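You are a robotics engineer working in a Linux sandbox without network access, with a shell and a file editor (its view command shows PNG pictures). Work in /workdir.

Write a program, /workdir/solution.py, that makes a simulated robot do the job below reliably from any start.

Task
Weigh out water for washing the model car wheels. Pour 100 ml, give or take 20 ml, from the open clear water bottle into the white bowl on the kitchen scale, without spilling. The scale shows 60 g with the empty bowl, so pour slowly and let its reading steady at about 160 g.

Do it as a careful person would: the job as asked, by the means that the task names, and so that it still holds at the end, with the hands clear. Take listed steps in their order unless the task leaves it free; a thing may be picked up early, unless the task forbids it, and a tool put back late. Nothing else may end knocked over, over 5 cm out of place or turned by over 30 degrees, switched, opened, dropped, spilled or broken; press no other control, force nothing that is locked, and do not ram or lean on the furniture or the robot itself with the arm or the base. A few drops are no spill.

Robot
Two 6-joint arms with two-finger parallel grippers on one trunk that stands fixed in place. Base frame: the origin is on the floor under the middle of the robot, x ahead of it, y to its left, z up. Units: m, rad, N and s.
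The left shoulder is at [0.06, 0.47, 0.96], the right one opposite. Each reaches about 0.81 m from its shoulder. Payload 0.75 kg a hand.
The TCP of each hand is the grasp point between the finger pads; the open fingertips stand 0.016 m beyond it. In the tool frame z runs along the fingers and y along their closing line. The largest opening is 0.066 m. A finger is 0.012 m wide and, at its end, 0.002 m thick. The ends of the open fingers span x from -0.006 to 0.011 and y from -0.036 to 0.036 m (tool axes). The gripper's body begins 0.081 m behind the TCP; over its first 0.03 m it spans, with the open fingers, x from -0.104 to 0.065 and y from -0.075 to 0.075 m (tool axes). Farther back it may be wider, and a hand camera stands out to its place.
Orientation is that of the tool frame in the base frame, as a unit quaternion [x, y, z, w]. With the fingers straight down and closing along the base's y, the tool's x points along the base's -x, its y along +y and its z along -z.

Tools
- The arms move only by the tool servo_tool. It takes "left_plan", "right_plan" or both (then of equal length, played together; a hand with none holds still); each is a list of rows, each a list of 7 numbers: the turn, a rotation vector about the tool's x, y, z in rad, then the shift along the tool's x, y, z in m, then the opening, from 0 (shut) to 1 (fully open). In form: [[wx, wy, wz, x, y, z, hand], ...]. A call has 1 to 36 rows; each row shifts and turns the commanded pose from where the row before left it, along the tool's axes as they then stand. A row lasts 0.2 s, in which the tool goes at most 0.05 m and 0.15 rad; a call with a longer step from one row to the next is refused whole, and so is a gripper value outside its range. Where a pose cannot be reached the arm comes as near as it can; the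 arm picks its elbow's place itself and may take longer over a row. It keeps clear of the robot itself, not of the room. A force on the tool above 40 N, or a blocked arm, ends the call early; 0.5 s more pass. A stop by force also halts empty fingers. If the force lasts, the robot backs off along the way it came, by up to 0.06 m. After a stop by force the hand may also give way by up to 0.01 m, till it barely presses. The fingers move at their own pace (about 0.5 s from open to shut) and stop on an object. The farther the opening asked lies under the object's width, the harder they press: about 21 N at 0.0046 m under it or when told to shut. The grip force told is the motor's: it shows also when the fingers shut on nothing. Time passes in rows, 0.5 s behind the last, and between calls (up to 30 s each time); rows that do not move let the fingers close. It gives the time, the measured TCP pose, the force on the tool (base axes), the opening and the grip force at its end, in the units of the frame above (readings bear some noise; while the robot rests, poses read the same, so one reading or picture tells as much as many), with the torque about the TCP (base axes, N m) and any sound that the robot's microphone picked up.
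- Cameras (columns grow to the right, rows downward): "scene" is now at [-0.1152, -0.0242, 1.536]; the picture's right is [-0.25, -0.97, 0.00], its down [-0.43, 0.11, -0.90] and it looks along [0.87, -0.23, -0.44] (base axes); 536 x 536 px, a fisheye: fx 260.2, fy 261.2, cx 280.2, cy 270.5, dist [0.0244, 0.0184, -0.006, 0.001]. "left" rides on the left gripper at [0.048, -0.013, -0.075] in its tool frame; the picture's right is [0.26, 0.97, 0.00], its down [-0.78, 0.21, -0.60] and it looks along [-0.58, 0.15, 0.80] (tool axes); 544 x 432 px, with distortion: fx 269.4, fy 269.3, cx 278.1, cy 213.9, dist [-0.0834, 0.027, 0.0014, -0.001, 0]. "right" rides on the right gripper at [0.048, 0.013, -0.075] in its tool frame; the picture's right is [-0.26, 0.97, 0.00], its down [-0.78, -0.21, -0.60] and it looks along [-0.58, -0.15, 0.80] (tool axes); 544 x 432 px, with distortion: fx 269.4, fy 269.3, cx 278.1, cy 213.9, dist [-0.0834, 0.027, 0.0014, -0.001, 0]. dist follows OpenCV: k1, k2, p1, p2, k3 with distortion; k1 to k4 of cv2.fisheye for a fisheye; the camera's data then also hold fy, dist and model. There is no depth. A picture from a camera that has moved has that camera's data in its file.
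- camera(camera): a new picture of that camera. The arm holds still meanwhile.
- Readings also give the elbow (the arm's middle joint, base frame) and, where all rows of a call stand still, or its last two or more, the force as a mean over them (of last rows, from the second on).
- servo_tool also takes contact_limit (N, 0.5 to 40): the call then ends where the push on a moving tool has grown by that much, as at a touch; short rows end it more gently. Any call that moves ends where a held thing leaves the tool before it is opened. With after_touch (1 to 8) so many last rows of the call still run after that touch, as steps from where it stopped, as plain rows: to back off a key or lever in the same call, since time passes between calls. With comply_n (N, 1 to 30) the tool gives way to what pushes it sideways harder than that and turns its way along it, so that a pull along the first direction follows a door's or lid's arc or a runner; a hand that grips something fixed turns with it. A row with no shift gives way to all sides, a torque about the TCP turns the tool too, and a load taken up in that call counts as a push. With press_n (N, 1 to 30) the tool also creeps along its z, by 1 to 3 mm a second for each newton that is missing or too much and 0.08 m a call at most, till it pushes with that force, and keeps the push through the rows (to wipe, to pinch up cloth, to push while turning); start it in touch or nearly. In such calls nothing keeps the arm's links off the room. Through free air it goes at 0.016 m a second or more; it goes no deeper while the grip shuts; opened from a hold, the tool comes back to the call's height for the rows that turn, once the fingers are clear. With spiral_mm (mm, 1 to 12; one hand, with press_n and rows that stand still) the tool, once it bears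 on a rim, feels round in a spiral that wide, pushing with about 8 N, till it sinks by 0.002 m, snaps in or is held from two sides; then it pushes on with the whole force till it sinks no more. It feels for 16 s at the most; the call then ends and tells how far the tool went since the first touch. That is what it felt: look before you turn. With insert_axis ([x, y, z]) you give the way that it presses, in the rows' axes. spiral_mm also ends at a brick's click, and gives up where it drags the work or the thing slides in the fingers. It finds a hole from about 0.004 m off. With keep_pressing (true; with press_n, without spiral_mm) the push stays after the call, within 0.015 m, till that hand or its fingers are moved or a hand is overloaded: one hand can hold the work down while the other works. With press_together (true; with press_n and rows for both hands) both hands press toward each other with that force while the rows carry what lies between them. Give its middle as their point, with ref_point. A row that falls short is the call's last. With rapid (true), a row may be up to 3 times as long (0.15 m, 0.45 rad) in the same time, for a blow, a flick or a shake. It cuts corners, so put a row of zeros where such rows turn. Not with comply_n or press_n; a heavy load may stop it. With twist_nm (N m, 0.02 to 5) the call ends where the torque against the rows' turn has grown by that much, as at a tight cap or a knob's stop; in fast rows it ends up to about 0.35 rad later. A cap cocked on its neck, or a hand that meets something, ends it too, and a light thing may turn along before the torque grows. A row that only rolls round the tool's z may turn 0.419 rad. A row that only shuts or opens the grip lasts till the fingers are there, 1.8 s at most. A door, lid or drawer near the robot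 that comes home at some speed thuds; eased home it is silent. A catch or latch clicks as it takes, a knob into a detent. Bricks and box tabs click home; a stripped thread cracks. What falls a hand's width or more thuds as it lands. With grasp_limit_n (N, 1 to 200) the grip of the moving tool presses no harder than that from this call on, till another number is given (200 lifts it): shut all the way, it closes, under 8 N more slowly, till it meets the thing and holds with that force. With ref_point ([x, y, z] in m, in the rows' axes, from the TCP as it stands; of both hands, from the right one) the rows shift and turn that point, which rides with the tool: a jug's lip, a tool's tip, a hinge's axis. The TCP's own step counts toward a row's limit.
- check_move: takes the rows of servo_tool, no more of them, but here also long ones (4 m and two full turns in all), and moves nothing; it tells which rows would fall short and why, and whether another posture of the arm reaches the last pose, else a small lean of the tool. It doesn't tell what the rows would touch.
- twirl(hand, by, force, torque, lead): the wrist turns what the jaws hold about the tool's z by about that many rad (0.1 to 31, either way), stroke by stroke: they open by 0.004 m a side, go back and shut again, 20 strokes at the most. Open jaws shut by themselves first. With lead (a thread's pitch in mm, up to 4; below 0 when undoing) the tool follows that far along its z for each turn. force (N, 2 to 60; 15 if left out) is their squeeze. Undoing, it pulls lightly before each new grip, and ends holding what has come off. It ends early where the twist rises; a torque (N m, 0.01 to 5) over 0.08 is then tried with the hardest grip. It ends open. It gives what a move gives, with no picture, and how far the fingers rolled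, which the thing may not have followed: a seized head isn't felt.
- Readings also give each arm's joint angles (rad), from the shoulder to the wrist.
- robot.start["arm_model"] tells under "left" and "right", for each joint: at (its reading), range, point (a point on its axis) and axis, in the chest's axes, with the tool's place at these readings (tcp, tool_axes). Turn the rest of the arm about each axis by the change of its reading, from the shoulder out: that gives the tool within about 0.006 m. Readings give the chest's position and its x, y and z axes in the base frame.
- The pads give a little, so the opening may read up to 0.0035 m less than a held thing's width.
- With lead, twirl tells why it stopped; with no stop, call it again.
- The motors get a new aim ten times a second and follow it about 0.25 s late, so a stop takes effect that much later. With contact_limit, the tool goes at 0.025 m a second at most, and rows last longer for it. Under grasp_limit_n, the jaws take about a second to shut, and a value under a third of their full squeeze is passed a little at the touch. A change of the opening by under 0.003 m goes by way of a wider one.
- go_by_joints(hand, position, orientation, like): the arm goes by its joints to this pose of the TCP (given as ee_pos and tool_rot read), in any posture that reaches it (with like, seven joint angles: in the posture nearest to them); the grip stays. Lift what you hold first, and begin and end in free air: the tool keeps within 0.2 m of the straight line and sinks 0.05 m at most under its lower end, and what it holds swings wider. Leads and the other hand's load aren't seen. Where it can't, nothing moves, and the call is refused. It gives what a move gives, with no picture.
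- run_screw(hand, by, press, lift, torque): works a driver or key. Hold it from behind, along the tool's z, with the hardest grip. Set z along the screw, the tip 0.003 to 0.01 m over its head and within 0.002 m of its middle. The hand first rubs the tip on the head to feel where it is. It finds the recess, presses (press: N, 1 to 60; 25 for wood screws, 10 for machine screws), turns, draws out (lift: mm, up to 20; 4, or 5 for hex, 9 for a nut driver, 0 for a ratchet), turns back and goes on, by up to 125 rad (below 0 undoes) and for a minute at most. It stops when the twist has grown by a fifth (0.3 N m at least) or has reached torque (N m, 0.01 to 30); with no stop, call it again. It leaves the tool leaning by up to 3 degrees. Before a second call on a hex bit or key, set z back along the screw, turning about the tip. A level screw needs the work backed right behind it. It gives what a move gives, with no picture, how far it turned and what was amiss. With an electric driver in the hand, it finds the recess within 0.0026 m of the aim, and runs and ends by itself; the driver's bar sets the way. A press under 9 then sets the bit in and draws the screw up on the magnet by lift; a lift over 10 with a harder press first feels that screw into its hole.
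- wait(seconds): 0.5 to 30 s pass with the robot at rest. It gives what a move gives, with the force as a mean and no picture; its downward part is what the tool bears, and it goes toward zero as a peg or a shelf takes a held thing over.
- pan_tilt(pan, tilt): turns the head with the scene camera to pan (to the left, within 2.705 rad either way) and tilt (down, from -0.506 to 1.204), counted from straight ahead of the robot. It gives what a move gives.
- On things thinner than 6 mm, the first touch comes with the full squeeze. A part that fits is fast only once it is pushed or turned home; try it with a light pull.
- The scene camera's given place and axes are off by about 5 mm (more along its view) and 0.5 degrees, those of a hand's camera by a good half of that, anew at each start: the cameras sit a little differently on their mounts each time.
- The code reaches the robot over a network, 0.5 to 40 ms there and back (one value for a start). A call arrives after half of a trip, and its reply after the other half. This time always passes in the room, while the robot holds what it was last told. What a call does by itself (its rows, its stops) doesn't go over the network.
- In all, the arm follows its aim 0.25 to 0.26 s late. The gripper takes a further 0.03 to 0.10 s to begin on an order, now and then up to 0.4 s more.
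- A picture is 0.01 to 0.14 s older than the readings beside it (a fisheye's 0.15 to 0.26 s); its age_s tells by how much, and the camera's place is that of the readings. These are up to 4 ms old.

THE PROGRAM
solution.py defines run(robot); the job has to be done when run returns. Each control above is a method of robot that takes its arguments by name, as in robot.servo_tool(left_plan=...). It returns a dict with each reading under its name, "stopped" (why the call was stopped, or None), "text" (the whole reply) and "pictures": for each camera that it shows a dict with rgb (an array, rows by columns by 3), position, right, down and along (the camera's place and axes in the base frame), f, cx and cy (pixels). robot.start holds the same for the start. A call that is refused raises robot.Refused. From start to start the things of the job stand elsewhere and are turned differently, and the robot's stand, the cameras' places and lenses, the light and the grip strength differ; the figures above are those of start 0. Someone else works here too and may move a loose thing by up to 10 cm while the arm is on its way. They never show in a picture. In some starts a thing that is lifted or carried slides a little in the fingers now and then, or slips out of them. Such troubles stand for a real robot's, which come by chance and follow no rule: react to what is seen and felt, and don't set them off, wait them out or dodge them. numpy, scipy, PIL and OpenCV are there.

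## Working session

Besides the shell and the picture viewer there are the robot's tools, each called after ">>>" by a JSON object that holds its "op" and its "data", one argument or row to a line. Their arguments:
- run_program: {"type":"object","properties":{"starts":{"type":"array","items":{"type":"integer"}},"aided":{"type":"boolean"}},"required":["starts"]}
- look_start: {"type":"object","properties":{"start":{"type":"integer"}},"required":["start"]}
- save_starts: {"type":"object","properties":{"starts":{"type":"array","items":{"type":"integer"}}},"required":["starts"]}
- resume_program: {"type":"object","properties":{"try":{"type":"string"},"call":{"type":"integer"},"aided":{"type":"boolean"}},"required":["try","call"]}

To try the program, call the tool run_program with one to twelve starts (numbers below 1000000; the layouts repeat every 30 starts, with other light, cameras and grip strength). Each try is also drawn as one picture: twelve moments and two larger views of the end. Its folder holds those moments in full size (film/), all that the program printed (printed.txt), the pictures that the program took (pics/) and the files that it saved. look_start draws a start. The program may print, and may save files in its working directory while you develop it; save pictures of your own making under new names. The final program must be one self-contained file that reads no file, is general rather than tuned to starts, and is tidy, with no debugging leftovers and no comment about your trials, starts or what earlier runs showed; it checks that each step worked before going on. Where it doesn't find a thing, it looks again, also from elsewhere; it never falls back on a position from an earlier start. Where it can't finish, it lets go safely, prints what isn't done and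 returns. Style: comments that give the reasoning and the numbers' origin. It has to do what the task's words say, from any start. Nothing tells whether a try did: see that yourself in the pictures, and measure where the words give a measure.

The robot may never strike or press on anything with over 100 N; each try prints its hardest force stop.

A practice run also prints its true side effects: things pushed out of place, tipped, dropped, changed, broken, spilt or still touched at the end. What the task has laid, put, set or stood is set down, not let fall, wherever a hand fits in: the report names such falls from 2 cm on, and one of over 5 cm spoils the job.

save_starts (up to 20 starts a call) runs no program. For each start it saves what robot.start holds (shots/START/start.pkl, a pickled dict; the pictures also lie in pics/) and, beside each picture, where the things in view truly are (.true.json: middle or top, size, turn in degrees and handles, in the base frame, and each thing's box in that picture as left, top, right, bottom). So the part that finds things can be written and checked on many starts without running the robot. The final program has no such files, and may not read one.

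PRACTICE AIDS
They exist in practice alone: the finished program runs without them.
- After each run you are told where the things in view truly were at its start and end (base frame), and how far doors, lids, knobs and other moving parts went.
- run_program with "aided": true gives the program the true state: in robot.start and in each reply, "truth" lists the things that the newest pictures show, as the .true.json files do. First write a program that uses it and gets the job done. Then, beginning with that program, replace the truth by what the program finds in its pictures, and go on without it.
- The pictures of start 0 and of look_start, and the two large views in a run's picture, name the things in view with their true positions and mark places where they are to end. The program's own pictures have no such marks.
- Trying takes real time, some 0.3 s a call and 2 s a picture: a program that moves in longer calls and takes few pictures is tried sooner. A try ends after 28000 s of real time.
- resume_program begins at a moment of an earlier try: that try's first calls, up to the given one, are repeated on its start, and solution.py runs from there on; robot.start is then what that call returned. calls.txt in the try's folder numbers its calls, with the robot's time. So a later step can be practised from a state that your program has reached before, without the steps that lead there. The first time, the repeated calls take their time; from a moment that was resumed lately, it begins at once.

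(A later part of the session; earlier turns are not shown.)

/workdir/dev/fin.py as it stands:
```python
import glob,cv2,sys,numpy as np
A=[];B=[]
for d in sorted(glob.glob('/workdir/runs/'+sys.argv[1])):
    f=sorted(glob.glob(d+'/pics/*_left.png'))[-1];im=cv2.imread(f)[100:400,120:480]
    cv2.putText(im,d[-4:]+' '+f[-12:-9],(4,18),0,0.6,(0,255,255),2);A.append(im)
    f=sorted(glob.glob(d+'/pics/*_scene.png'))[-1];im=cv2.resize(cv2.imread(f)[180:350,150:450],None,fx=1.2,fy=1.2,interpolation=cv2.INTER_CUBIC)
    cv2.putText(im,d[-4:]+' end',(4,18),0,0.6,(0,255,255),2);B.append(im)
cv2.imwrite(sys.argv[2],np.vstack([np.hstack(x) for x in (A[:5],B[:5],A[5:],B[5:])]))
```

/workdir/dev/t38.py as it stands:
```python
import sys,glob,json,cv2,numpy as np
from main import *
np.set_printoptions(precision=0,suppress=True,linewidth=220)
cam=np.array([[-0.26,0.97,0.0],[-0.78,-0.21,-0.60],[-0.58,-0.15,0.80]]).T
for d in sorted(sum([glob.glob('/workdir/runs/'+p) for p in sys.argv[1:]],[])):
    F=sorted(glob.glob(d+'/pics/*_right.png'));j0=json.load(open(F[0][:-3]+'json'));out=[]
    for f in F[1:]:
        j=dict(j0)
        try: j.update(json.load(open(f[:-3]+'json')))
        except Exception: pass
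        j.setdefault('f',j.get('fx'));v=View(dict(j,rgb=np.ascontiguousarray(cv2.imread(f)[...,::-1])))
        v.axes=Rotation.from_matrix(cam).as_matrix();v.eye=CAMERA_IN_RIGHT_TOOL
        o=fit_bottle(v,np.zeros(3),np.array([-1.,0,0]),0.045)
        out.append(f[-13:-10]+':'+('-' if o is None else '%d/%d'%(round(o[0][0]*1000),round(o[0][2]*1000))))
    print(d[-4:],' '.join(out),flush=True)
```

View /workdir/pics/final_c.png

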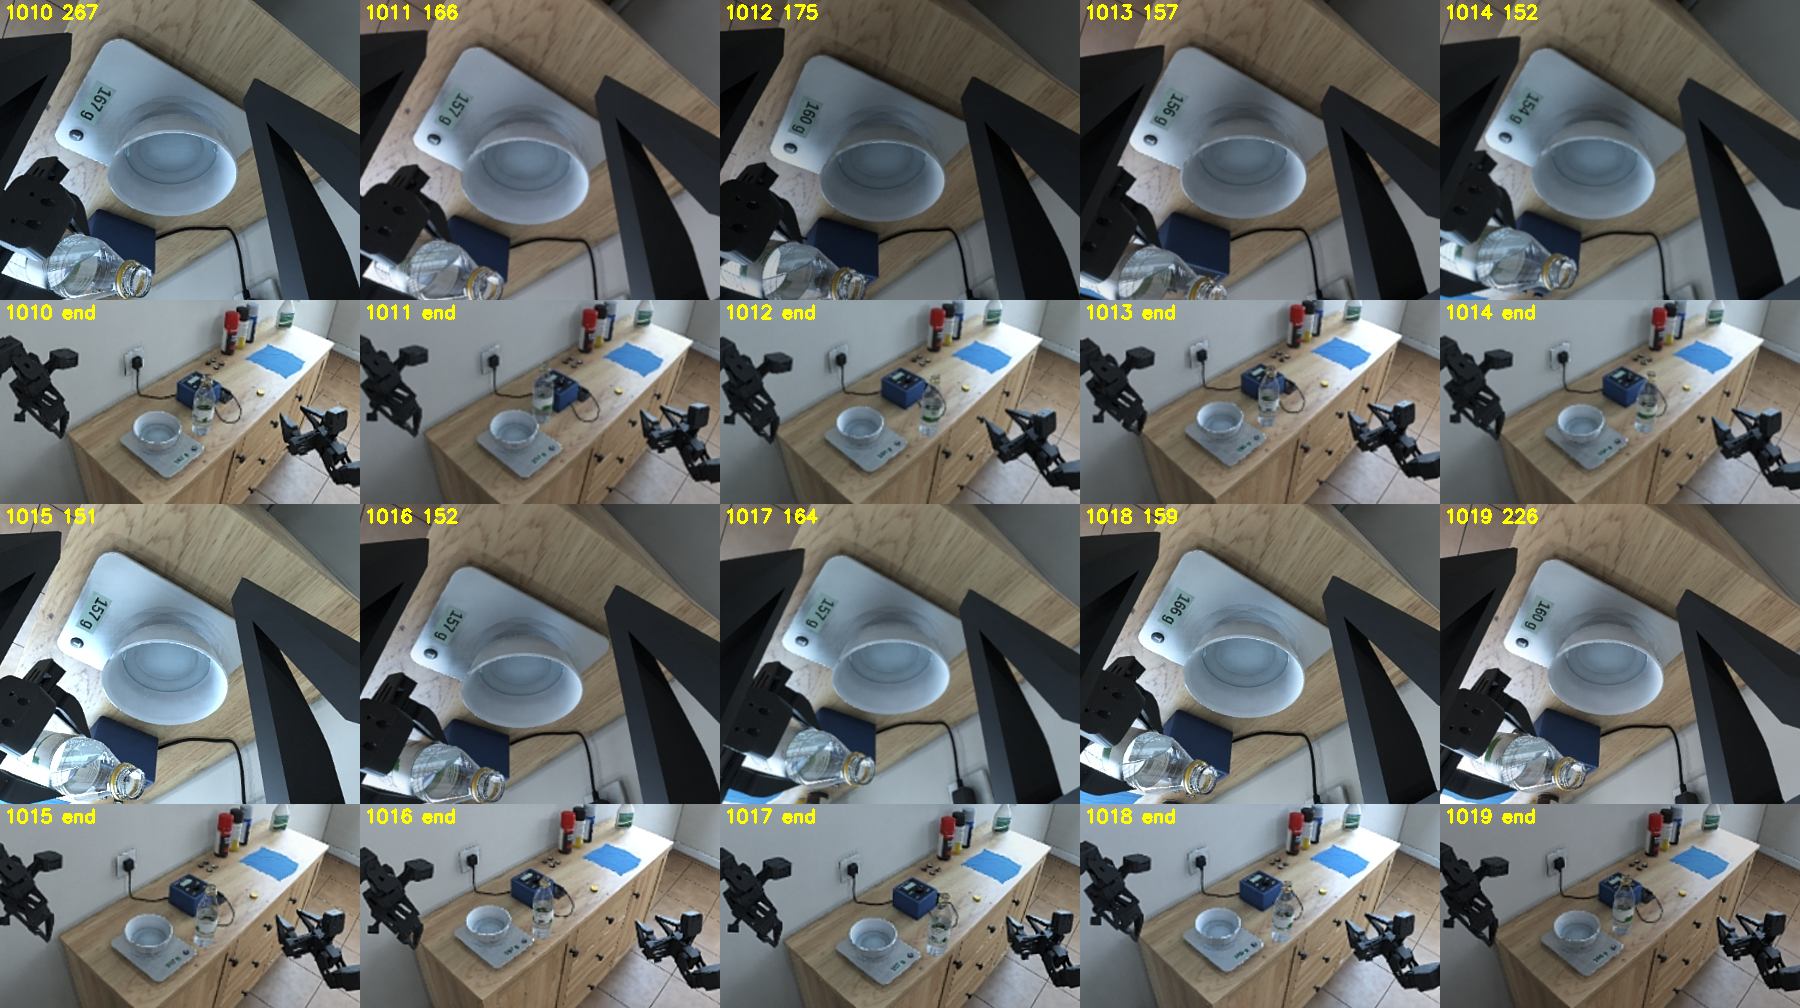

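>>> {"op": "run_program", "data": {
  "starts": [1020,1021,1022,1023,1024,1025,1026,1027,1028,1029]
}}

```text
start 1020: the program ran to its end; ended at 133 s after 166 calls; force stops 0; side effects: none; picture: runs/024_start1020/film.png
truly, at the start (base frame, m): water bottle middle [0.638, -0.106, 0.906], turned 52.0 degrees; wash bowl middle [0.619, 0.082, 0.849], turned -135.0 degrees
truly, at the end (base frame, m): water bottle middle [0.637, -0.108, 0.906], turned 52.0 degrees; wash bowl middle [0.619, 0.082, 0.849], turned -135.0 degrees; kitchen scale tare button middle [0.585, -0.03, 0.819], slid to -0.0 (shut 0.0, open 0.002); kitchen scale middle [0.607, 0.069, 0.809], turned -45.0 degrees; soldering iron cord middle [0.77, -0.175, 0.808]
truly, parts that move: soldering station heat dial turns from 0 (shut) to 270 (open) degrees: 0 at the start, 0 to 0 on the way, 0 at the end; kitchen scale tare button slides from 0 (shut) to 2 (open) mm: -0 at the start, -0 to -0 on the way, -0 at the end
The scale has steadied at 155 g: 95 ml are in the bowl.

start 1021: the program ran to its end; ended at 131 s after 164 calls; force stops 0; side effects: none; picture: runs/024_start1021/film.png
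truly, at the start (base frame, m): water bottle middle [0.646, -0.097, 0.906], turned 133.0 degrees; wash bowl middle [0.584, 0.047, 0.849], turned -135.0 degrees; kitchen scale middle [0.571, 0.034, 0.809], turned -45.0 degrees
truly, at the end (base frame, m): water bottle middle [0.646, -0.096, 0.906], turned 134.0 degrees; wash bowl middle [0.584, 0.047, 0.849], turned -135.0 degrees; kitchen scale tare button middle [0.549, -0.066, 0.819], slid to -0.0 (shut 0.0, open 0.002); soldering iron cord middle [0.735, -0.21, 0.808]; kitchen scale middle [0.571, 0.034, 0.809], turned -45.0 degrees; soldering station heat dial middle [0.791, -0.114, 0.887], turned to 0.0 degrees (shut 0.0, open 270.0); lid middle [0.849, -0.353, 0.806], turned -135.0 degrees
truly, parts that move: soldering station heat dial turns from 0 (shut) to 270 (open) degrees: 0 at the start, 0 to 0 on the way, 0 at the end; kitchen scale tare button slides from 0 (shut) to 2 (open) mm: -0 at the start, -0 to -0 on the way, -0 at the end
The scale has steadied at 157 g: 97 ml are in the bowl.

start 1022: the program ran to its end; ended at 137 s after 169 calls; force stops 0; side effects: none; picture: runs/024_start1022/film.png
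truly, at the start (base frame, m): water bottle middle [0.64, -0.179, 0.906], turned -41.0 degrees; wash bowl middle [0.584, 0.047, 0.849], turned -135.0 degrees; kitchen scale tare button middle [0.549, -0.066, 0.819], slid to -0.0 (shut 0.0, open 0.002); kitchen scale middle [0.571, 0.034, 0.809], turned -45.0 degrees
truly, at the end (base frame, m): water bottle middle [0.64, -0.181, 0.906], turned -43.0 degrees; wash bowl middle [0.584, 0.047, 0.849], turned -135.0 degrees; kitchen scale tare button middle [0.549, -0.066, 0.819], slid to -0.0 (shut 0.0, open 0.002); kitchen scale middle [0.571, 0.034, 0.809], turned -45.0 degrees; soldering station heat dial middle [0.791, -0.115, 0.887], turned to 0.0 degrees (shut 0.0, open 270.0)
truly, parts that move: kitchen scale tare button slides from 0 (shut) to 2 (open) mm: -0 at the start, -0 to -0 on the way, -0 at the end; soldering station heat dial turns from 0 (shut) to 270 (open) degrees: 0 at the start, 0 to 0 on the way, 0 at the end; top sideboard drawer slides from 0 (shut) to 308 (open) mm: 0 at the start, 0 to 0 on the way, 0 at the end
The scale has steadied at 158 g: 98 ml are in the bowl.

start 1023: the program ran to its end; ended at 126 s after 152 calls; force stops 0; side effects: none; picture: runs/024_start1023/film.png
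truly, at the start (base frame, m): water bottle middle [0.664, -0.17, 0.906], turned -53.0 degrees; wash bowl middle [0.619, 0.011, 0.849], turned -135.0 degrees; kitchen scale middle [0.607, -0.001, 0.809], turned -45.0 degrees
truly, at the end (base frame, m): water bottle middle [0.664, -0.169, 0.906], turned -52.0 degrees; wash bowl middle [0.619, 0.011, 0.849], turned -135.0 degrees; kitchen scale tare button middle [0.585, -0.101, 0.819], slid to -0.0 (shut 0.0, open 0.002); kitchen scale middle [0.607, -0.001, 0.809], turned -45.0 degrees; soldering station heat dial middle [0.826, -0.15, 0.887], turned to 0.0 degrees (shut 0.0, open 270.0)
truly, parts that move: soldering station heat dial turns from 0 (shut) to 270 (open) degrees: 0 at the start, 0 to 0 on the way, 0 at the end; kitchen scale tare button slides from 0 (shut) to 2 (open) mm: -0 at the start, -0 to -0 on the way, -0 at the end
The scale has steadied at 155 g: 95 ml are in the bowl.

start 1024: the program ran to its end; ended at 134 s after 166 calls; force stops 0; side effects: none; picture: runs/024_start1024/film.png
truly, at the start (base frame, m): water bottle middle [0.569, -0.173, 0.906], turned 6.0 degrees; wash bowl middle [0.549, 0.011, 0.849], turned -135.0 degrees; kitchen scale middle [0.536, -0.001, 0.809], turned -45.0 degrees; kitchen scale tare button middle [0.514, -0.101, 0.819], slid to -0.0 (shut 0.0, open 0.002)
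truly, at the end (base frame, m): water bottle middle [0.57, -0.174, 0.906], turned 5.0 degrees; wash bowl middle [0.549, 0.011, 0.849], turned -135.0 degrees; kitchen scale tare button middle [0.514, -0.101, 0.819], slid to -0.0 (shut 0.0, open 0.002); soldering station heat dial middle [0.755, -0.15, 0.887], turned to 0.0 degrees (shut 0.0, open 270.0); kitchen scale middle [0.536, -0.001, 0.809], turned -45.0 degrees; soldering station middle [0.791, -0.157, 0.84], turned -45.0 degrees; lid middle [0.813, -0.389, 0.806], turned -135.0 degrees
truly, parts that move: kitchen scale tare button slides from 0 (shut) to 2 (open) mm: -0 at the start, -0 to -0 on the way, -0 at the end; soldering station heat dial turns from 0 (shut) to 270 (open) degrees: 0 at the start, 0 to 0 on the way, 0 at the end
The scale has steadied at 154 g: 94 ml are in the bowl.

start 1025: the program ran to its end; ended at 132 s after 160 calls; force stops 0; side effects: none; picture: runs/024_start1025/film.png
truly, at the start (base frame, m): water bottle middle [0.595, -0.148, 0.906], turned -55.0 degrees; wash bowl middle [0.584, 0.047, 0.849], turned -135.0 degrees; kitchen scale tare button middle [0.549, -0.066, 0.819], slid to -0.0 (shut 0.0, open 0.002); kitchen scale middle [0.571, 0.034, 0.809], turned -45.0 degrees
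truly, at the end (base frame, m): water bottle middle [0.595, -0.148, 0.906], turned -55.0 degrees; wash bowl middle [0.584, 0.047, 0.849], turned -135.0 degrees; kitchen scale tare button middle [0.549, -0.066, 0.819], slid to -0.0 (shut 0.0, open 0.002); kitchen scale middle [0.571, 0.034, 0.809], turned -45.0 degrees; soldering station heat dial middle [0.791, -0.115, 0.887], turned to 0.0 degrees (shut 0.0, open 270.0)
truly, parts that move: kitchen scale tare button slides from 0 (shut) to 2 (open) mm: -0 at the start, -0 to -0 on the way, -0 at the end; soldering station heat dial turns from 0 (shut) to 270 (open) degrees: 0 at the start, 0 to 0 on the way, 0 at the end
The scale has steadied at 155 g: 95 ml are in the bowl.

start 1026: the program ran to its end; ended at 130 s after 158 calls; force stops 0; side effects: none; picture: runs/024_start1026/film.png
truly, at the start (base frame, m): water bottle middle [0.584, -0.184, 0.906], turned 167.0 degrees; wash bowl middle [0.549, 0.011, 0.849], turned -135.0 degrees; kitchen scale middle [0.536, -0.001, 0.809], turned -45.0 degrees; soldering iron cord middle [0.699, -0.246, 0.808]
truly, at the end (base frame, m): water bottle middle [0.583, -0.186, 0.906], turned 165.0 degrees; wash bowl middle [0.549, 0.011, 0.849], turned -135.0 degrees; kitchen scale tare button middle [0.514, -0.101, 0.819], slid to -0.0 (shut 0.0, open 0.002); soldering iron cord middle [0.699, -0.246, 0.808]; soldering station heat dial middle [0.755, -0.15, 0.887], turned to 0.0 degrees (shut 0.0, open 270.0); kitchen scale middle [0.536, -0.001, 0.809], turned -45.0 degrees; soldering station middle [0.791, -0.157, 0.84], turned -45.0 degrees
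truly, parts that move: soldering station heat dial turns from 0 (shut) to 270 (open) degrees: 0 at the start, 0 to 0 on the way, 0 at the end; kitchen scale tare button slides from 0 (shut) to 2 (open) mm: -0 at the start, -0 to -0 on the way, -0 at the end
The scale has steadied at 156 g: 96 ml are in the bowl.

start 1027: the program ran to its end; ended at 180 s after 203 calls; force stops 0; side effects: none; picture: runs/024_start1027/film.png
truly, at the start (base frame, m): water bottle middle [0.663, -0.148, 0.906], turned -177.0 degrees; wash bowl middle [0.619, 0.011, 0.849], turned -135.0 degrees; kitchen scale tare button middle [0.585, -0.101, 0.819], slid to -0.0 (shut 0.0, open 0.002); kitchen scale middle [0.607, -0.001, 0.809], turned -45.0 degrees
truly, at the end (base frame, m): water bottle middle [0.664, -0.147, 0.906], turned -170.0 degrees; wash bowl middle [0.619, 0.011, 0.849], turned -135.0 degrees; kitchen scale tare button middle [0.585, -0.101, 0.819], slid to -0.0 (shut 0.0, open 0.002); soldering iron cord middle [0.77, -0.246, 0.808]; kitchen scale middle [0.607, -0.001, 0.809], turned -45.0 degrees; soldering station heat dial middle [0.826, -0.15, 0.887], turned to 0.0 degrees (shut 0.0, open 270.0)
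truly, parts that move: kitchen scale tare button slides from 0 (shut) to 2 (open) mm: -0 at the start, -0 to -0 on the way, -0 at the end; soldering station heat dial turns from 0 (shut) to 270 (open) degrees: 0 at the start, 0 to 0 on the way, 0 at the end
The scale has steadied at 156 g: 96 ml are in the bowl.

start 1028: the program ran to its end; ended at 139 s after 174 calls; force stops 0; side effects: none; picture: runs/024_start1028/film.png
truly, at the start (base frame, m): water bottle middle [0.617, -0.151, 0.906], turned -114.0 degrees; wash bowl middle [0.584, 0.047, 0.849], turned -135.0 degrees; kitchen scale middle [0.571, 0.034, 0.809], turned -45.0 degrees
truly, at the end (base frame, m): water bottle middle [0.618, -0.152, 0.906], turned -115.0 degrees; wash bowl middle [0.584, 0.047, 0.849], turned -135.0 degrees; kitchen scale tare button middle [0.549, -0.066, 0.819], slid to -0.0 (shut 0.0, open 0.002); kitchen scale middle [0.571, 0.034, 0.809], turned -45.0 degrees; soldering station heat dial middle [0.791, -0.115, 0.887], turned to 0.0 degrees (shut 0.0, open 270.0)
truly, parts that move: soldering station heat dial turns from 0 (shut) to 270 (open) degrees: 0 at the start, 0 to 0 on the way, 0 at the end; kitchen scale tare button slides from 0 (shut) to 2 (open) mm: -0 at the start, -0 to -0 on the way, -0 at the end
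The scale has steadied at 157 g: 97 ml are in the bowl.

start 1029: the program ran to its end; ended at 137 s after 178 calls; force stops 0; side effects: none; picture: runs/024_start1029/film.png
truly, at the start (base frame, m): water bottle middle [0.667, -0.091, 0.906], turned 43.0 degrees; wash bowl middle [0.584, 0.047, 0.849], turned -135.0 degrees; kitchen scale tare button middle [0.549, -0.066, 0.819], slid to -0.0 (shut 0.0, open 0.002); kitchen scale middle [0.571, 0.034, 0.809], turned -45.0 degrees
truly, at the end (base frame, m): water bottle middle [0.668, -0.089, 0.906], turned 44.0 degrees; wash bowl middle [0.584, 0.047, 0.849], turned -135.0 degrees; kitchen scale tare button middle [0.549, -0.066, 0.819], slid to -0.0 (shut 0.0, open 0.002); soldering iron cord middle [0.735, -0.21, 0.808]; kitchen scale middle [0.571, 0.034, 0.809], turned -45.0 degrees
truly, parts that move: kitchen scale tare button slides from 0 (shut) to 2 (open) mm: -0 at the start, -0 to -0 on the way, -0 at the end; soldering station heat dial turns from 0 (shut) to 270 (open) degrees: 0 at the start, 0 to 0 on the way, 0 at the end
The scale has steadied at 157 g: 97 ml are in the bowl.
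```

```bash
cd /workdir/dev; md5sum /workdir/solution.py; python3 fin.py '024_*' /workdir/pics/final_d.png; timeout 540 python3 t38.py '024_*'
```

```text
073808303ea0c6c9fdbf251f8b9261bb  /workdir/solution.py
1020 010:- 013:- 016:2/65 018:1/41 021:1/29 023:2/16 025:0/3 028:0/4 041:0/4 043:0/4 046:0/4 048:0/4 050:0/4 053:0/4 055:0/4 057:0/4 059:0/4 062:0/4 151:0/4 157:0/4 159:0/4 161:0/4 163:0/4 166:0/4 168:0/4 170:0/4 172:0/4 173:0/4
1021 010:- 013:- 016:1/61 018:0/37 021:0/37 023:-1/26 025:0/24 027:-1/24 030:-1/24 032:0/14 034:-1/0 037:-2/0 050:-2/0 053:-2/0 055:-2/0 057:-2/0 059:-2/0 062:-2/0 064:-2/0 067:-2/0 156:-2/0 162:-2/0 164:-2/0 166:-2/0 168:-2/0 171:-2/0 172:-2/0
1022 010:- 013:- 016:1/61 018:-1/39 021:0/26 023:-1/13 025:-1/1 028:-2/2 040:-2/1 042:-2/1 045:-2/1 047:-2/1 049:-2/1 052:-2/1 054:-2/1 056:-2/1 059:-2/1 152:-2/1 158:-2/1 161:-2/1 163:-2/1 165:-2/1 167:-2/1 170:-2/1 172:-2/1 174:-2/1 176:-2/1 177:-2/1
1023 008:- 011:27/92 014:1/65 016:0/41 019:0/41 021:0/30 023:-1/16 026:-1/4 028:-2/5 042:-2/5 045:-2/4 047:-2/5 049:-2/5 052:-2/4 054:-2/4 057:-2/4 141:-2/4 147:-2/4 150:-2/4 152:-2/4 154:-2/5 157:-2/5 159:-2/4 160:-2/4
1024 010:- 013:- 016:2/59 018:0/40 021:0/24 023:0/24 025:0/24 027:0/16 030:0/0 032:-1/0 044:0/0 047:0/0 049:0/0 051:-1/0 053:-1/0 056:0/0 058:0/0 061:0/0 064:-1/0 155:-1/0 161:0/0 163:0/0 165:0/0 167:0/0 170:0/0 172:0/0 174:-1/0 175:-1/0
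1025 010:- 013:- 016:3/59 018:3/57 021:2/40 023:2/26 025:0/12 028:1/-1 030:1/0 042:1/-1 044:1/-1 047:1/0 049:1/-1 051:1/-1 054:1/-1 056:1/-1 058:1/0 061:1/-1 146:1/-1 152:1/-1 154:1/-1 156:1/-1 158:1/-1 161:1/-1 163:1/-1 165:1/-1 168:1/-1 169:1/-1
1026 010:- 013:- 016:1/62 018:1/37 021:0/27 023:0/25 025:0/25 027:0/14 030:-1/1 032:-1/2 044:-1/2 047:-2/2 049:-2/2 051:-2/2 054:-2/2 056:-2/2 058:-1/2 061:-2/2 143:-2/2 149:-1/2 152:-1/2 154:-1/2 156:-1/2 159:-1/2 161:-1/2 163:-2/2 165:-1/2 166:-1/2
1027 010:- 013:- 016:-1/60 018:-1/57 021:-1/37 023:-1/25 025:0/10 028:-1/-1 030:-3/-1 042:-3/-1 044:-2/-1 047:-2/-1 049:-1/-6 051:-1/-6 054:-1/-6 057:-1/-6 169:- 172:- 175:0/59 177:-3/57 179:-2/36 182:0/25 184:-2/10 186:-1/-2 188:-2/-1 201:-2/-1 203:-2/-2 205:0/-3 207:0/-3 209:0/-3 212:0/-3 214:0/-3 215:0/-3
1028 010:- 013:37/68 016:1/66 018:1/41 021:1/40 023:0/30 025:0/29 028:0/28 030:0/28 032:0/18 035:-2/3 037:-2/4 050:-2/4 053:-2/4 055:-2/4 057:-2/4 060:-2/4 062:-2/4 064:-2/4 067:-2/4 070:-2/4 161:-2/4 167:-2/4 169:-2/3 171:-2/3 173:-2/4 176:-2/3 178:-2/4 180:-2/4 182:-2/3 183:-2/3
1029 010:- 013:- 016:2/64 018:-3/40 021:-4/40 023:-5/30 025:-4/27 027:-4/27 030:-4/27 032:-6/28 034:-4/19 036:-3/15 039:-2/14 041:-4/4 043:-6/4 056:-5/4 058:-5/4 061:-5/4 063:-5/4 065:-5/4 068:-5/4 071:-5/4 166:-5/4 172:-5/4 174:-5/4 177:-5/4 179:-5/4 181:-5/4 183:-5/4 186:-5/4 187:-5/4
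```

View /workdir/pics/final_d.png

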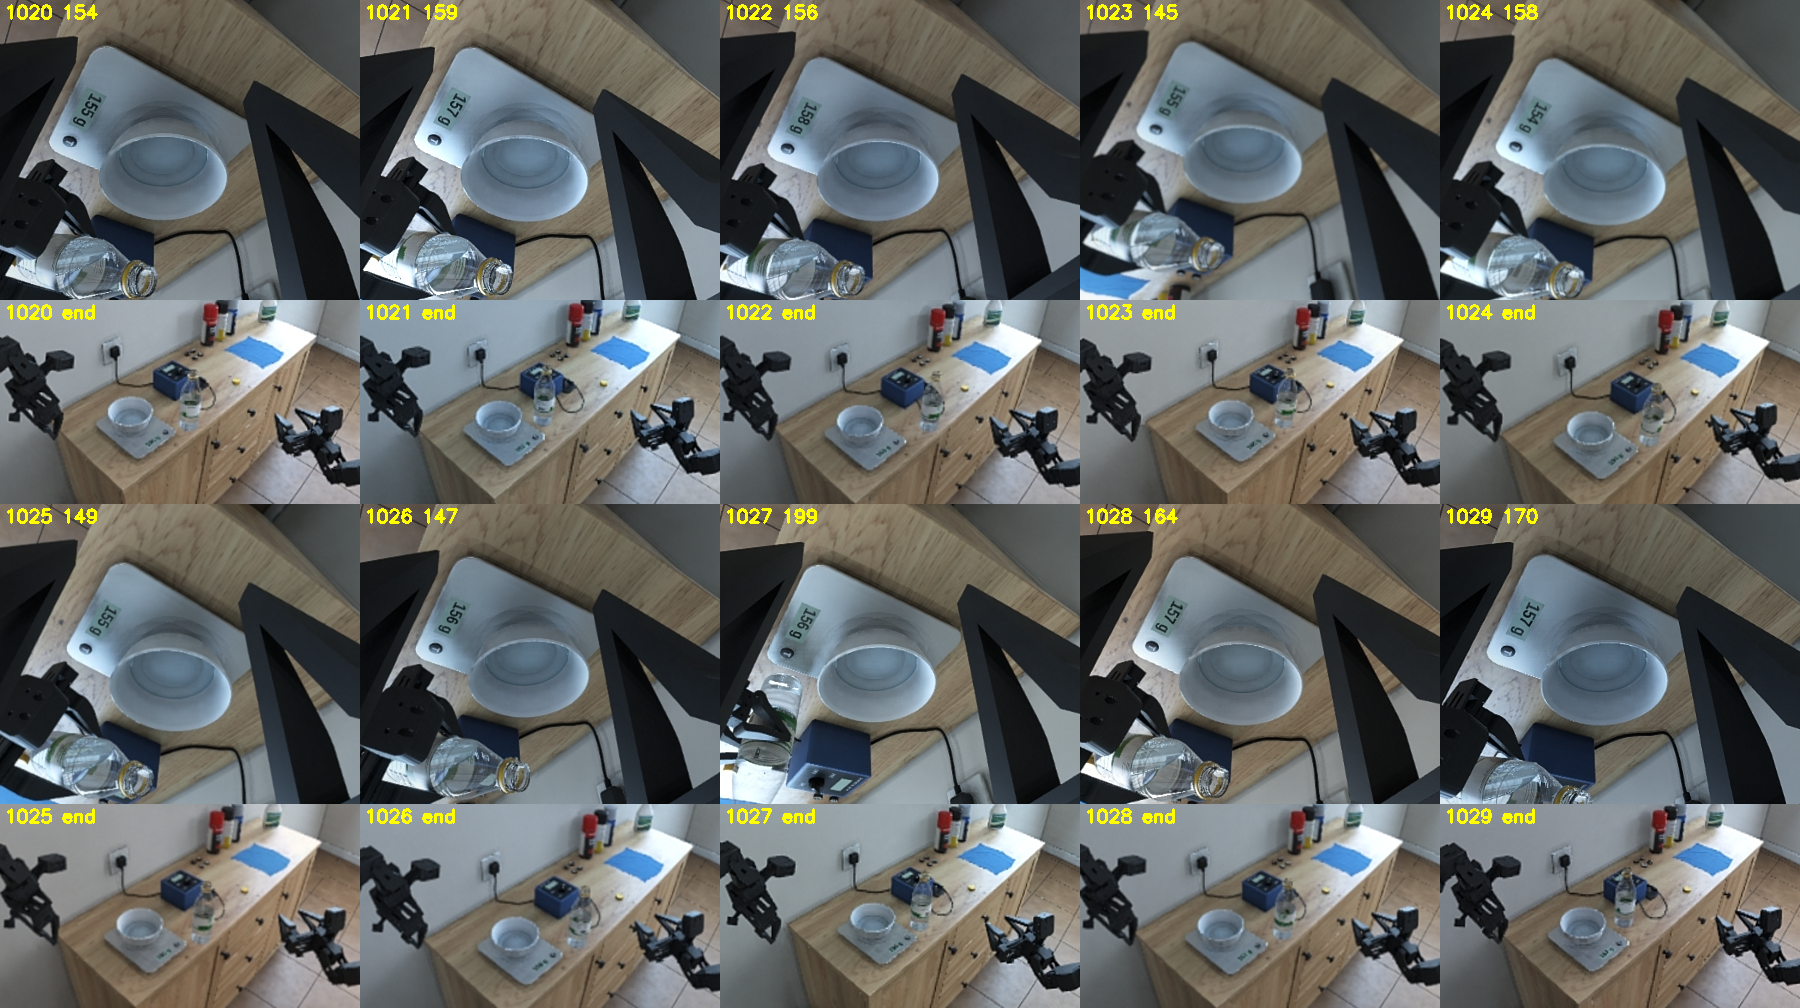

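```bash
cd /workdir; ls; ls -d */*024* 2>/dev/null; cat dev/fin.py; cat dev/t38.py
```

```text
dev
pics
runs
shots
solution.py
start0
tab.py
runs/024_start1020
runs/024_start1021
runs/024_start1022
runs/024_start1023
runs/024_start1024
runs/024_start1025
runs/024_start1026
runs/024_start1027
runs/024_start1028
runs/024_start1029
import glob,cv2,sys,numpy as np
A=[];B=[]
for d in sorted(glob.glob('/workdir/runs/'+sys.argv[1])):
    f=sorted(glob.glob(d+'/pics/*_left.png'))[-1];im=cv2.imread(f)[100:400,120:480]
    cv2.putText(im,d[-4:]+' '+f[-12:-9],(4,18),0,0.6,(0,255,255),2);A.append(im)
    f=sorted(glob.glob(d+'/pics/*_scene.png'))[-1];im=cv2.resize(cv2.imread(f)[180:350,150:450],None,fx=1.2,fy=1.2,interpolation=cv2.INTER_CUBIC)
    cv2.putText(im,d[-4:]+' end',(4,18),0,0.6,(0,255,255),2);B.append(im)
cv2.imwrite(sys.argv[2],np.vstack([np.hstack(x) for x in (A[:5],B[:5],A[5:],B[5:])]))
import sys,glob,json,cv2,numpy as np
from main import *
np.set_printoptions(precision=0,suppress=True,linewidth=220)
cam=np.array([[-0.26,0.97,0.0],[-0.78,-0.21,-0.60],[-0.58,-0.15,0.80]]).T
for d in sorted(sum([glob.glob('/workdir/runs/'+p) for p in sys.argv[1:]],[])):
    F=sorted(glob.glob(d+'/pics/*_right.png'));j0=json.load(open(F[0][:-3]+'json'));out=[]
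    for f in F[1:]:
        j=dict(j0)
        try: j.update(json.load(open(f[:-3]+'json')))
        except Exception: pass
        j.setdefault('f',j.get('fx'));v=View(dict(j,rgb=np.ascontiguousarray(cv2.imread(f)[...,::-1])))
        v.axes=Rotation.from_matrix(cam).as_matrix();v.eye=CAMERA_IN_RIGHT_TOOL
        o=fit_bottle(v,np.zeros(3),np.array([-1.,0,0]),0.045)
        out.append(f[-13:-10]+':'+('-' if o is None else '%d/%d'%(round(o[0][0]*1000),round(o[0][2]*1000))))
    print(d[-4:],' '.join(out),flush=True)
```

```bash
cd /workdir/runs/024_start1027; ls; cat printed.txt; ls pics | grep png | tr '\n' ' '; echo; cut -c1-170 calls.txt | sed -n '40,220p'
```

```text
calls.txt
film
film.png
pics
printed.txt
solution.py
The scale has steadied at 156 g: 96 ml are in the bowl.
000_left.png 000_right.png 000_scene.png 007_scene.png 010_right.png 011_scene.png 013_right.png 014_scene.png 016_right.png 018_right.png 021_right.png 023_right.png 025_right.png 028_right.png 030_right.png 031_scene.png 034_left.png 035_left.png 036_left.png 038_left.png 040_left.png 042_right.png 044_right.png 047_right.png 049_right.png 051_right.png 054_right.png 057_right.png 058_left.png 059_left.png 061_left.png 063_left.png 065_left.png 068_left.png 070_left.png 072_left.png 074_left.png 076_left.png 078_left.png 081_left.png 083_left.png 085_left.png 087_left.png 089_left.png 091_left.png 094_left.png 096_left.png 098_left.png 100_left.png 102_left.png 104_left.png 107_left.png 109_left.png 111_left.png 113_left.png 115_left.png 117_left.png 120_left.png 122_left.png 124_left.png 126_left.png 128_left.png 130_left.png 133_left.png 135_left.png 137_left.png 139_left.png 141_left.png 143_left.png 166_scene.png 169_right.png 170_scene.png 172_right.png 173_scene.png 175_right.png 177_right.png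 179_right.png 182_right.png 184_right.png 186_right.png 188_right.png 189_scene.png 193_left.png 194_left.png 195_left.png 196_left.png 199_left.png 201_right.png 203_right.png 205_right.png 207_right.png 209_right.png 212_right.png 214_right.png 215_right.png 225_scene.png 
40 41.9 s camera
41 43.5 s servo_tool
42 43.5 s camera
43 45.3 s servo_tool
44 45.3 s camera
45 47.0 s servo_tool
46 47.1 s camera
47 48.8 s servo_tool
48 48.8 s camera
49 54.4 s servo_tool
50 54.4 s camera
51 55.0 s camera
52 55.5 s camera
53 56.6 s servo_tool
54 56.6 s camera
55 57.7 s servo_tool
56 57.7 s camera
57 58.6 s servo_tool
58 58.6 s camera
59 59.5 s servo_tool
60 59.5 s camera
61 60.4 s servo_tool
62 60.4 s camera
63 61.3 s servo_tool
64 61.4 s camera
65 62.2 s servo_tool
66 62.3 s camera
67 63.2 s servo_tool
68 63.2 s camera
69 64.1 s servo_tool
70 64.1 s camera
71 65.0 s servo_tool
72 65.0 s camera
73 65.9 s servo_tool
74 65.9 s camera
75 66.8 s servo_tool
76 66.8 s camera
77 67.7 s servo_tool
78 67.7 s camera
79 68.8 s servo_tool
80 68.8 s camera
81 69.7 s servo_tool
82 69.7 s camera
83 70.6 s servo_tool
84 70.6 s camera
85 71.5 s servo_tool
86 71.5 s camera
87 72.4 s servo_tool
88 72.4 s camera
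89 73.3 s servo_tool
90 73.3 s camera
91 74.2 s servo_tool
92 74.2 s camera
93 75.1 s servo_tool
94 75.1 s camera
95 76.0 s servo_tool
96 76.0 s camera
97 76.9 s servo_tool
98 77.0 s camera
99 77.8 s servo_tool
100 77.8 s camera
101 78.7 s servo_tool
102 78.7 s camera
103 79.6 s servo_tool
104 79.6 s camera
105 80.5 s servo_tool
106 80.5 s camera
107 81.4 s servo_tool
108 81.4 s camera
109 82.3 s servo_tool
110 82.3 s camera
111 83.2 s servo_tool
112 83.2 s camera
113 84.1 s servo_tool
114 84.1 s camera
115 85.0 s servo_tool
116 85.1 s camera
117 86.0 s servo_tool
118 86.0 s camera
119 86.9 s servo_tool
120 86.9 s camera
121 87.8 s servo_tool
122 87.8 s camera
123 88.7 s servo_tool
124 88.7 s camera
125 89.6 s servo_tool
126 89.6 s camera
127 90.5 s servo_tool
128 90.5 s camera
129 91.4 s servo_tool
130 91.4 s camera
131 93.5 s servo_tool
132 94.4 s servo_tool
133 95.7 s servo_tool
134 96.7 s servo_tool
135 101.2 s servo_tool
136 102.1 s servo_tool
137 103.0 s servo_tool
138 103.9 s servo_tool
139 105.7 s servo_tool
140 106.4 s servo_tool
141 107.7 s servo_tool
142 110.6 s servo_tool
143 112.8 s servo_tool
144 114.3 s servo_tool
145 116.6 s servo_tool
146 117.6 s pan_tilt
147 120.6 s servo_tool
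148 120.6 s camera
149 123.8 s servo_tool
150 124.5 s servo_tool
151 124.6 s camera
152 127.5 s camera
153 129.6 s servo_tool
154 129.6 s camera
155 130.7 s camera
156 132.3 s servo_tool
157 132.3 s camera
158 134.0 s servo_tool
159 134.1 s camera
160 136.1 s servo_tool
161 136.1 s camera
162 138.1 s servo_tool
163 138.1 s camera
164 139.8 s servo_tool
165 139.9 s camera
166 141.6 s servo_tool
167 141.6 s camera
168 143.6 s servo_tool
169 143.6 s camera
170 144.4 s camera
171 147.7 s servo_tool
172 148.4 s servo_tool
173 149.1 s servo_tool
174 149.1 s camera
175 149.7 s camera
176 150.2 s camera
177 150.7 s camera
178 152.1 s wait
179 152.1 s camera
180 153.1 s servo_tool
181 153.1 s camera
182 155.0 s servo_tool
183 155.0 s camera
184 156.8 s servo_tool
185 156.8 s camera
186 158.3 s servo_tool
187 158.4 s camera
188 159.7 s servo_tool
189 159.7 s camera
190 161.4 s servo_tool
191 161.4 s camera
192 163.7 s servo_tool
193 163.7 s camera
194 165.0 s camera
195 166.7 s servo_tool
196 169.6 s servo_tool
197 171.7 s servo_tool
198 173.2 s servo_tool
199 175.4 s servo_tool
200 176.4 s pan_tilt
201 179.3 s servo_tool
202 180.0 s servo_tool
203 180.0 s camera
```

```bash
cd /workdir; wc -l solution.py; grep -n "^def \|^class \|    def " solution.py; sed -n '/^def run(/,$p' solution.py
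```

```text
1036 solution.py
69:class Trouble(Exception):
73:class Slipped(Exception):
79:def unit(v):
83:def turn(rotvec):
87:def turn_onto(a, b):
92:def angle_between(a, b):
96:def facing(heading, pitch=0.0):
102:def heading_from_shoulder(point):
123:class View:
126:    def __init__(self, picture):
149:    def project(self, points):
165:    def read(self, name, pixels, blur):
173:    def at(self, name, points, blur):
176:    def step(self, name, points, along, reach):
184:    def edge(self, points, along, reach):
188:def soft(contrast, half):
194:def grid(*ranges):
198:def span(half, step):
202:def peaks(score, tries, apart, count):
212:def climb(score, centre, spread, rounds=8, count=200):
225:def ranked(fits):
229:def at_height(places, z):
235:def camera_place_in_tool(view):
249:    def score(reach):
259:def bottle_cues(view, middle, axis, reach):
271:    def radial(angle):
274:    def on(height, radius, angle):
288:def spot_bottle(view):
290:    def score(places):
302:def fit_bottle(view, middle, axis, slack):
306:    def axes(x):
309:    def score(reach):
334:def bowl_score(view, x, reach):
349:def spot_bowl(view):
351:    def score(places):
362:def fit_bowl(view, guess):
364:    def score(reach):
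378:def fit_ring(view, guess, axis, slack):
383:    def score(blur):
384:        def of(centres):
397:def load_glyphs():
406:def display_points(x, uv):
418:def read_display(view, x):
442:def find_display(view, bowl):
448:    def score(margin):
449:        def of(x):
473:class Arm:
476:    def __init__(self, robot, side, readings):
481:    def place(self):
485:    def axes(self):
489:    def opening(self):
492:    def play(self, rows):
499:    def grip(self, shut):
503:    def nudge(self, shift=(0, 0, 0), rotvec=(0, 0, 0), speed=0.1):
509:    def head_for(self, place, axes, speed=0.1):
512:    def move_to(self, place, axes):
521:    def change_posture(self, place, axes, like):
531:def pose_error(sightings):
547:def approach_heading(bottle, bowl):
552:    def room(heading):
560:class Job:
567:    def __init__(self, robot):
584:    def look(self, camera):
587:    def in_tool_frame(self, view, calibrate=False):
600:    def calibrated(self):
605:    def look_from_left_hand(self):
612:    def overview(self):
619:    def get_ready(self):
624:    def find_things(self):
639:    def still_there(self, bottle):
643:    def sight_bottle(self, middle, slack):
651:    def first_sight(self, bottle):
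667:    def close_in(self, middle, gap):
678:    def approach(self, bottle):
710:    def withdraw(self):
718:    def take_bottle(self, bottle):
734:    def held_middle(self):
737:    def held_axis(self):
740:    def see_hold(self):
753:    def check_hold(self, look=True):
763:    def fit_to_pour(self):
770:    def watch_scale(self):
795:    def grams_in(self, view):
799:    def weigh(self):
816:    def poured(self):
822:    def carry(self, middle, axes):
845:    def shift_bottle(self, shift):
850:    def aloft(self, place):
853:    def lift(self):
856:    def short_of_bowl(self, distance, heading):
860:    def beside_bowl(self, heading):
864:    def bring_to_bowl(self):
874:    def tilt(self):
879:    def tipped(self):
882:    def roll_to(self, tilt):
886:    def mouth_miss(self, view, slack):
896:    def aim_mouth(self):
912:    def pour_a_while(self):
939:    def pour(self):
954:    def stand_upright(self):
964:    def put_back(self):
973:    def bottle_stands(self):
978:    def let_go(self):
999:    def do(self):
1016:    def clear_away(self):
1025:def run(robot):
def run(robot):
    job = Job(robot)
    for step in (job.do, job.clear_away):
        try:
            step()
        except (Trouble, robot.Refused) as trouble:
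            print(f"Not done: {trouble}.")
    weighed = job.grams - EMPTY_GRAMS
    if abs(job.grams - GOAL_GRAMS) <= TOLERANCE_GRAMS:
        print(f"The scale has steadied at {job.grams} g: {weighed} ml are in the bowl.")
    else:
        print(f"Not done: {weighed} ml have been weighed out instead of {GOAL_GRAMS - EMPTY_GRAMS}.")
```

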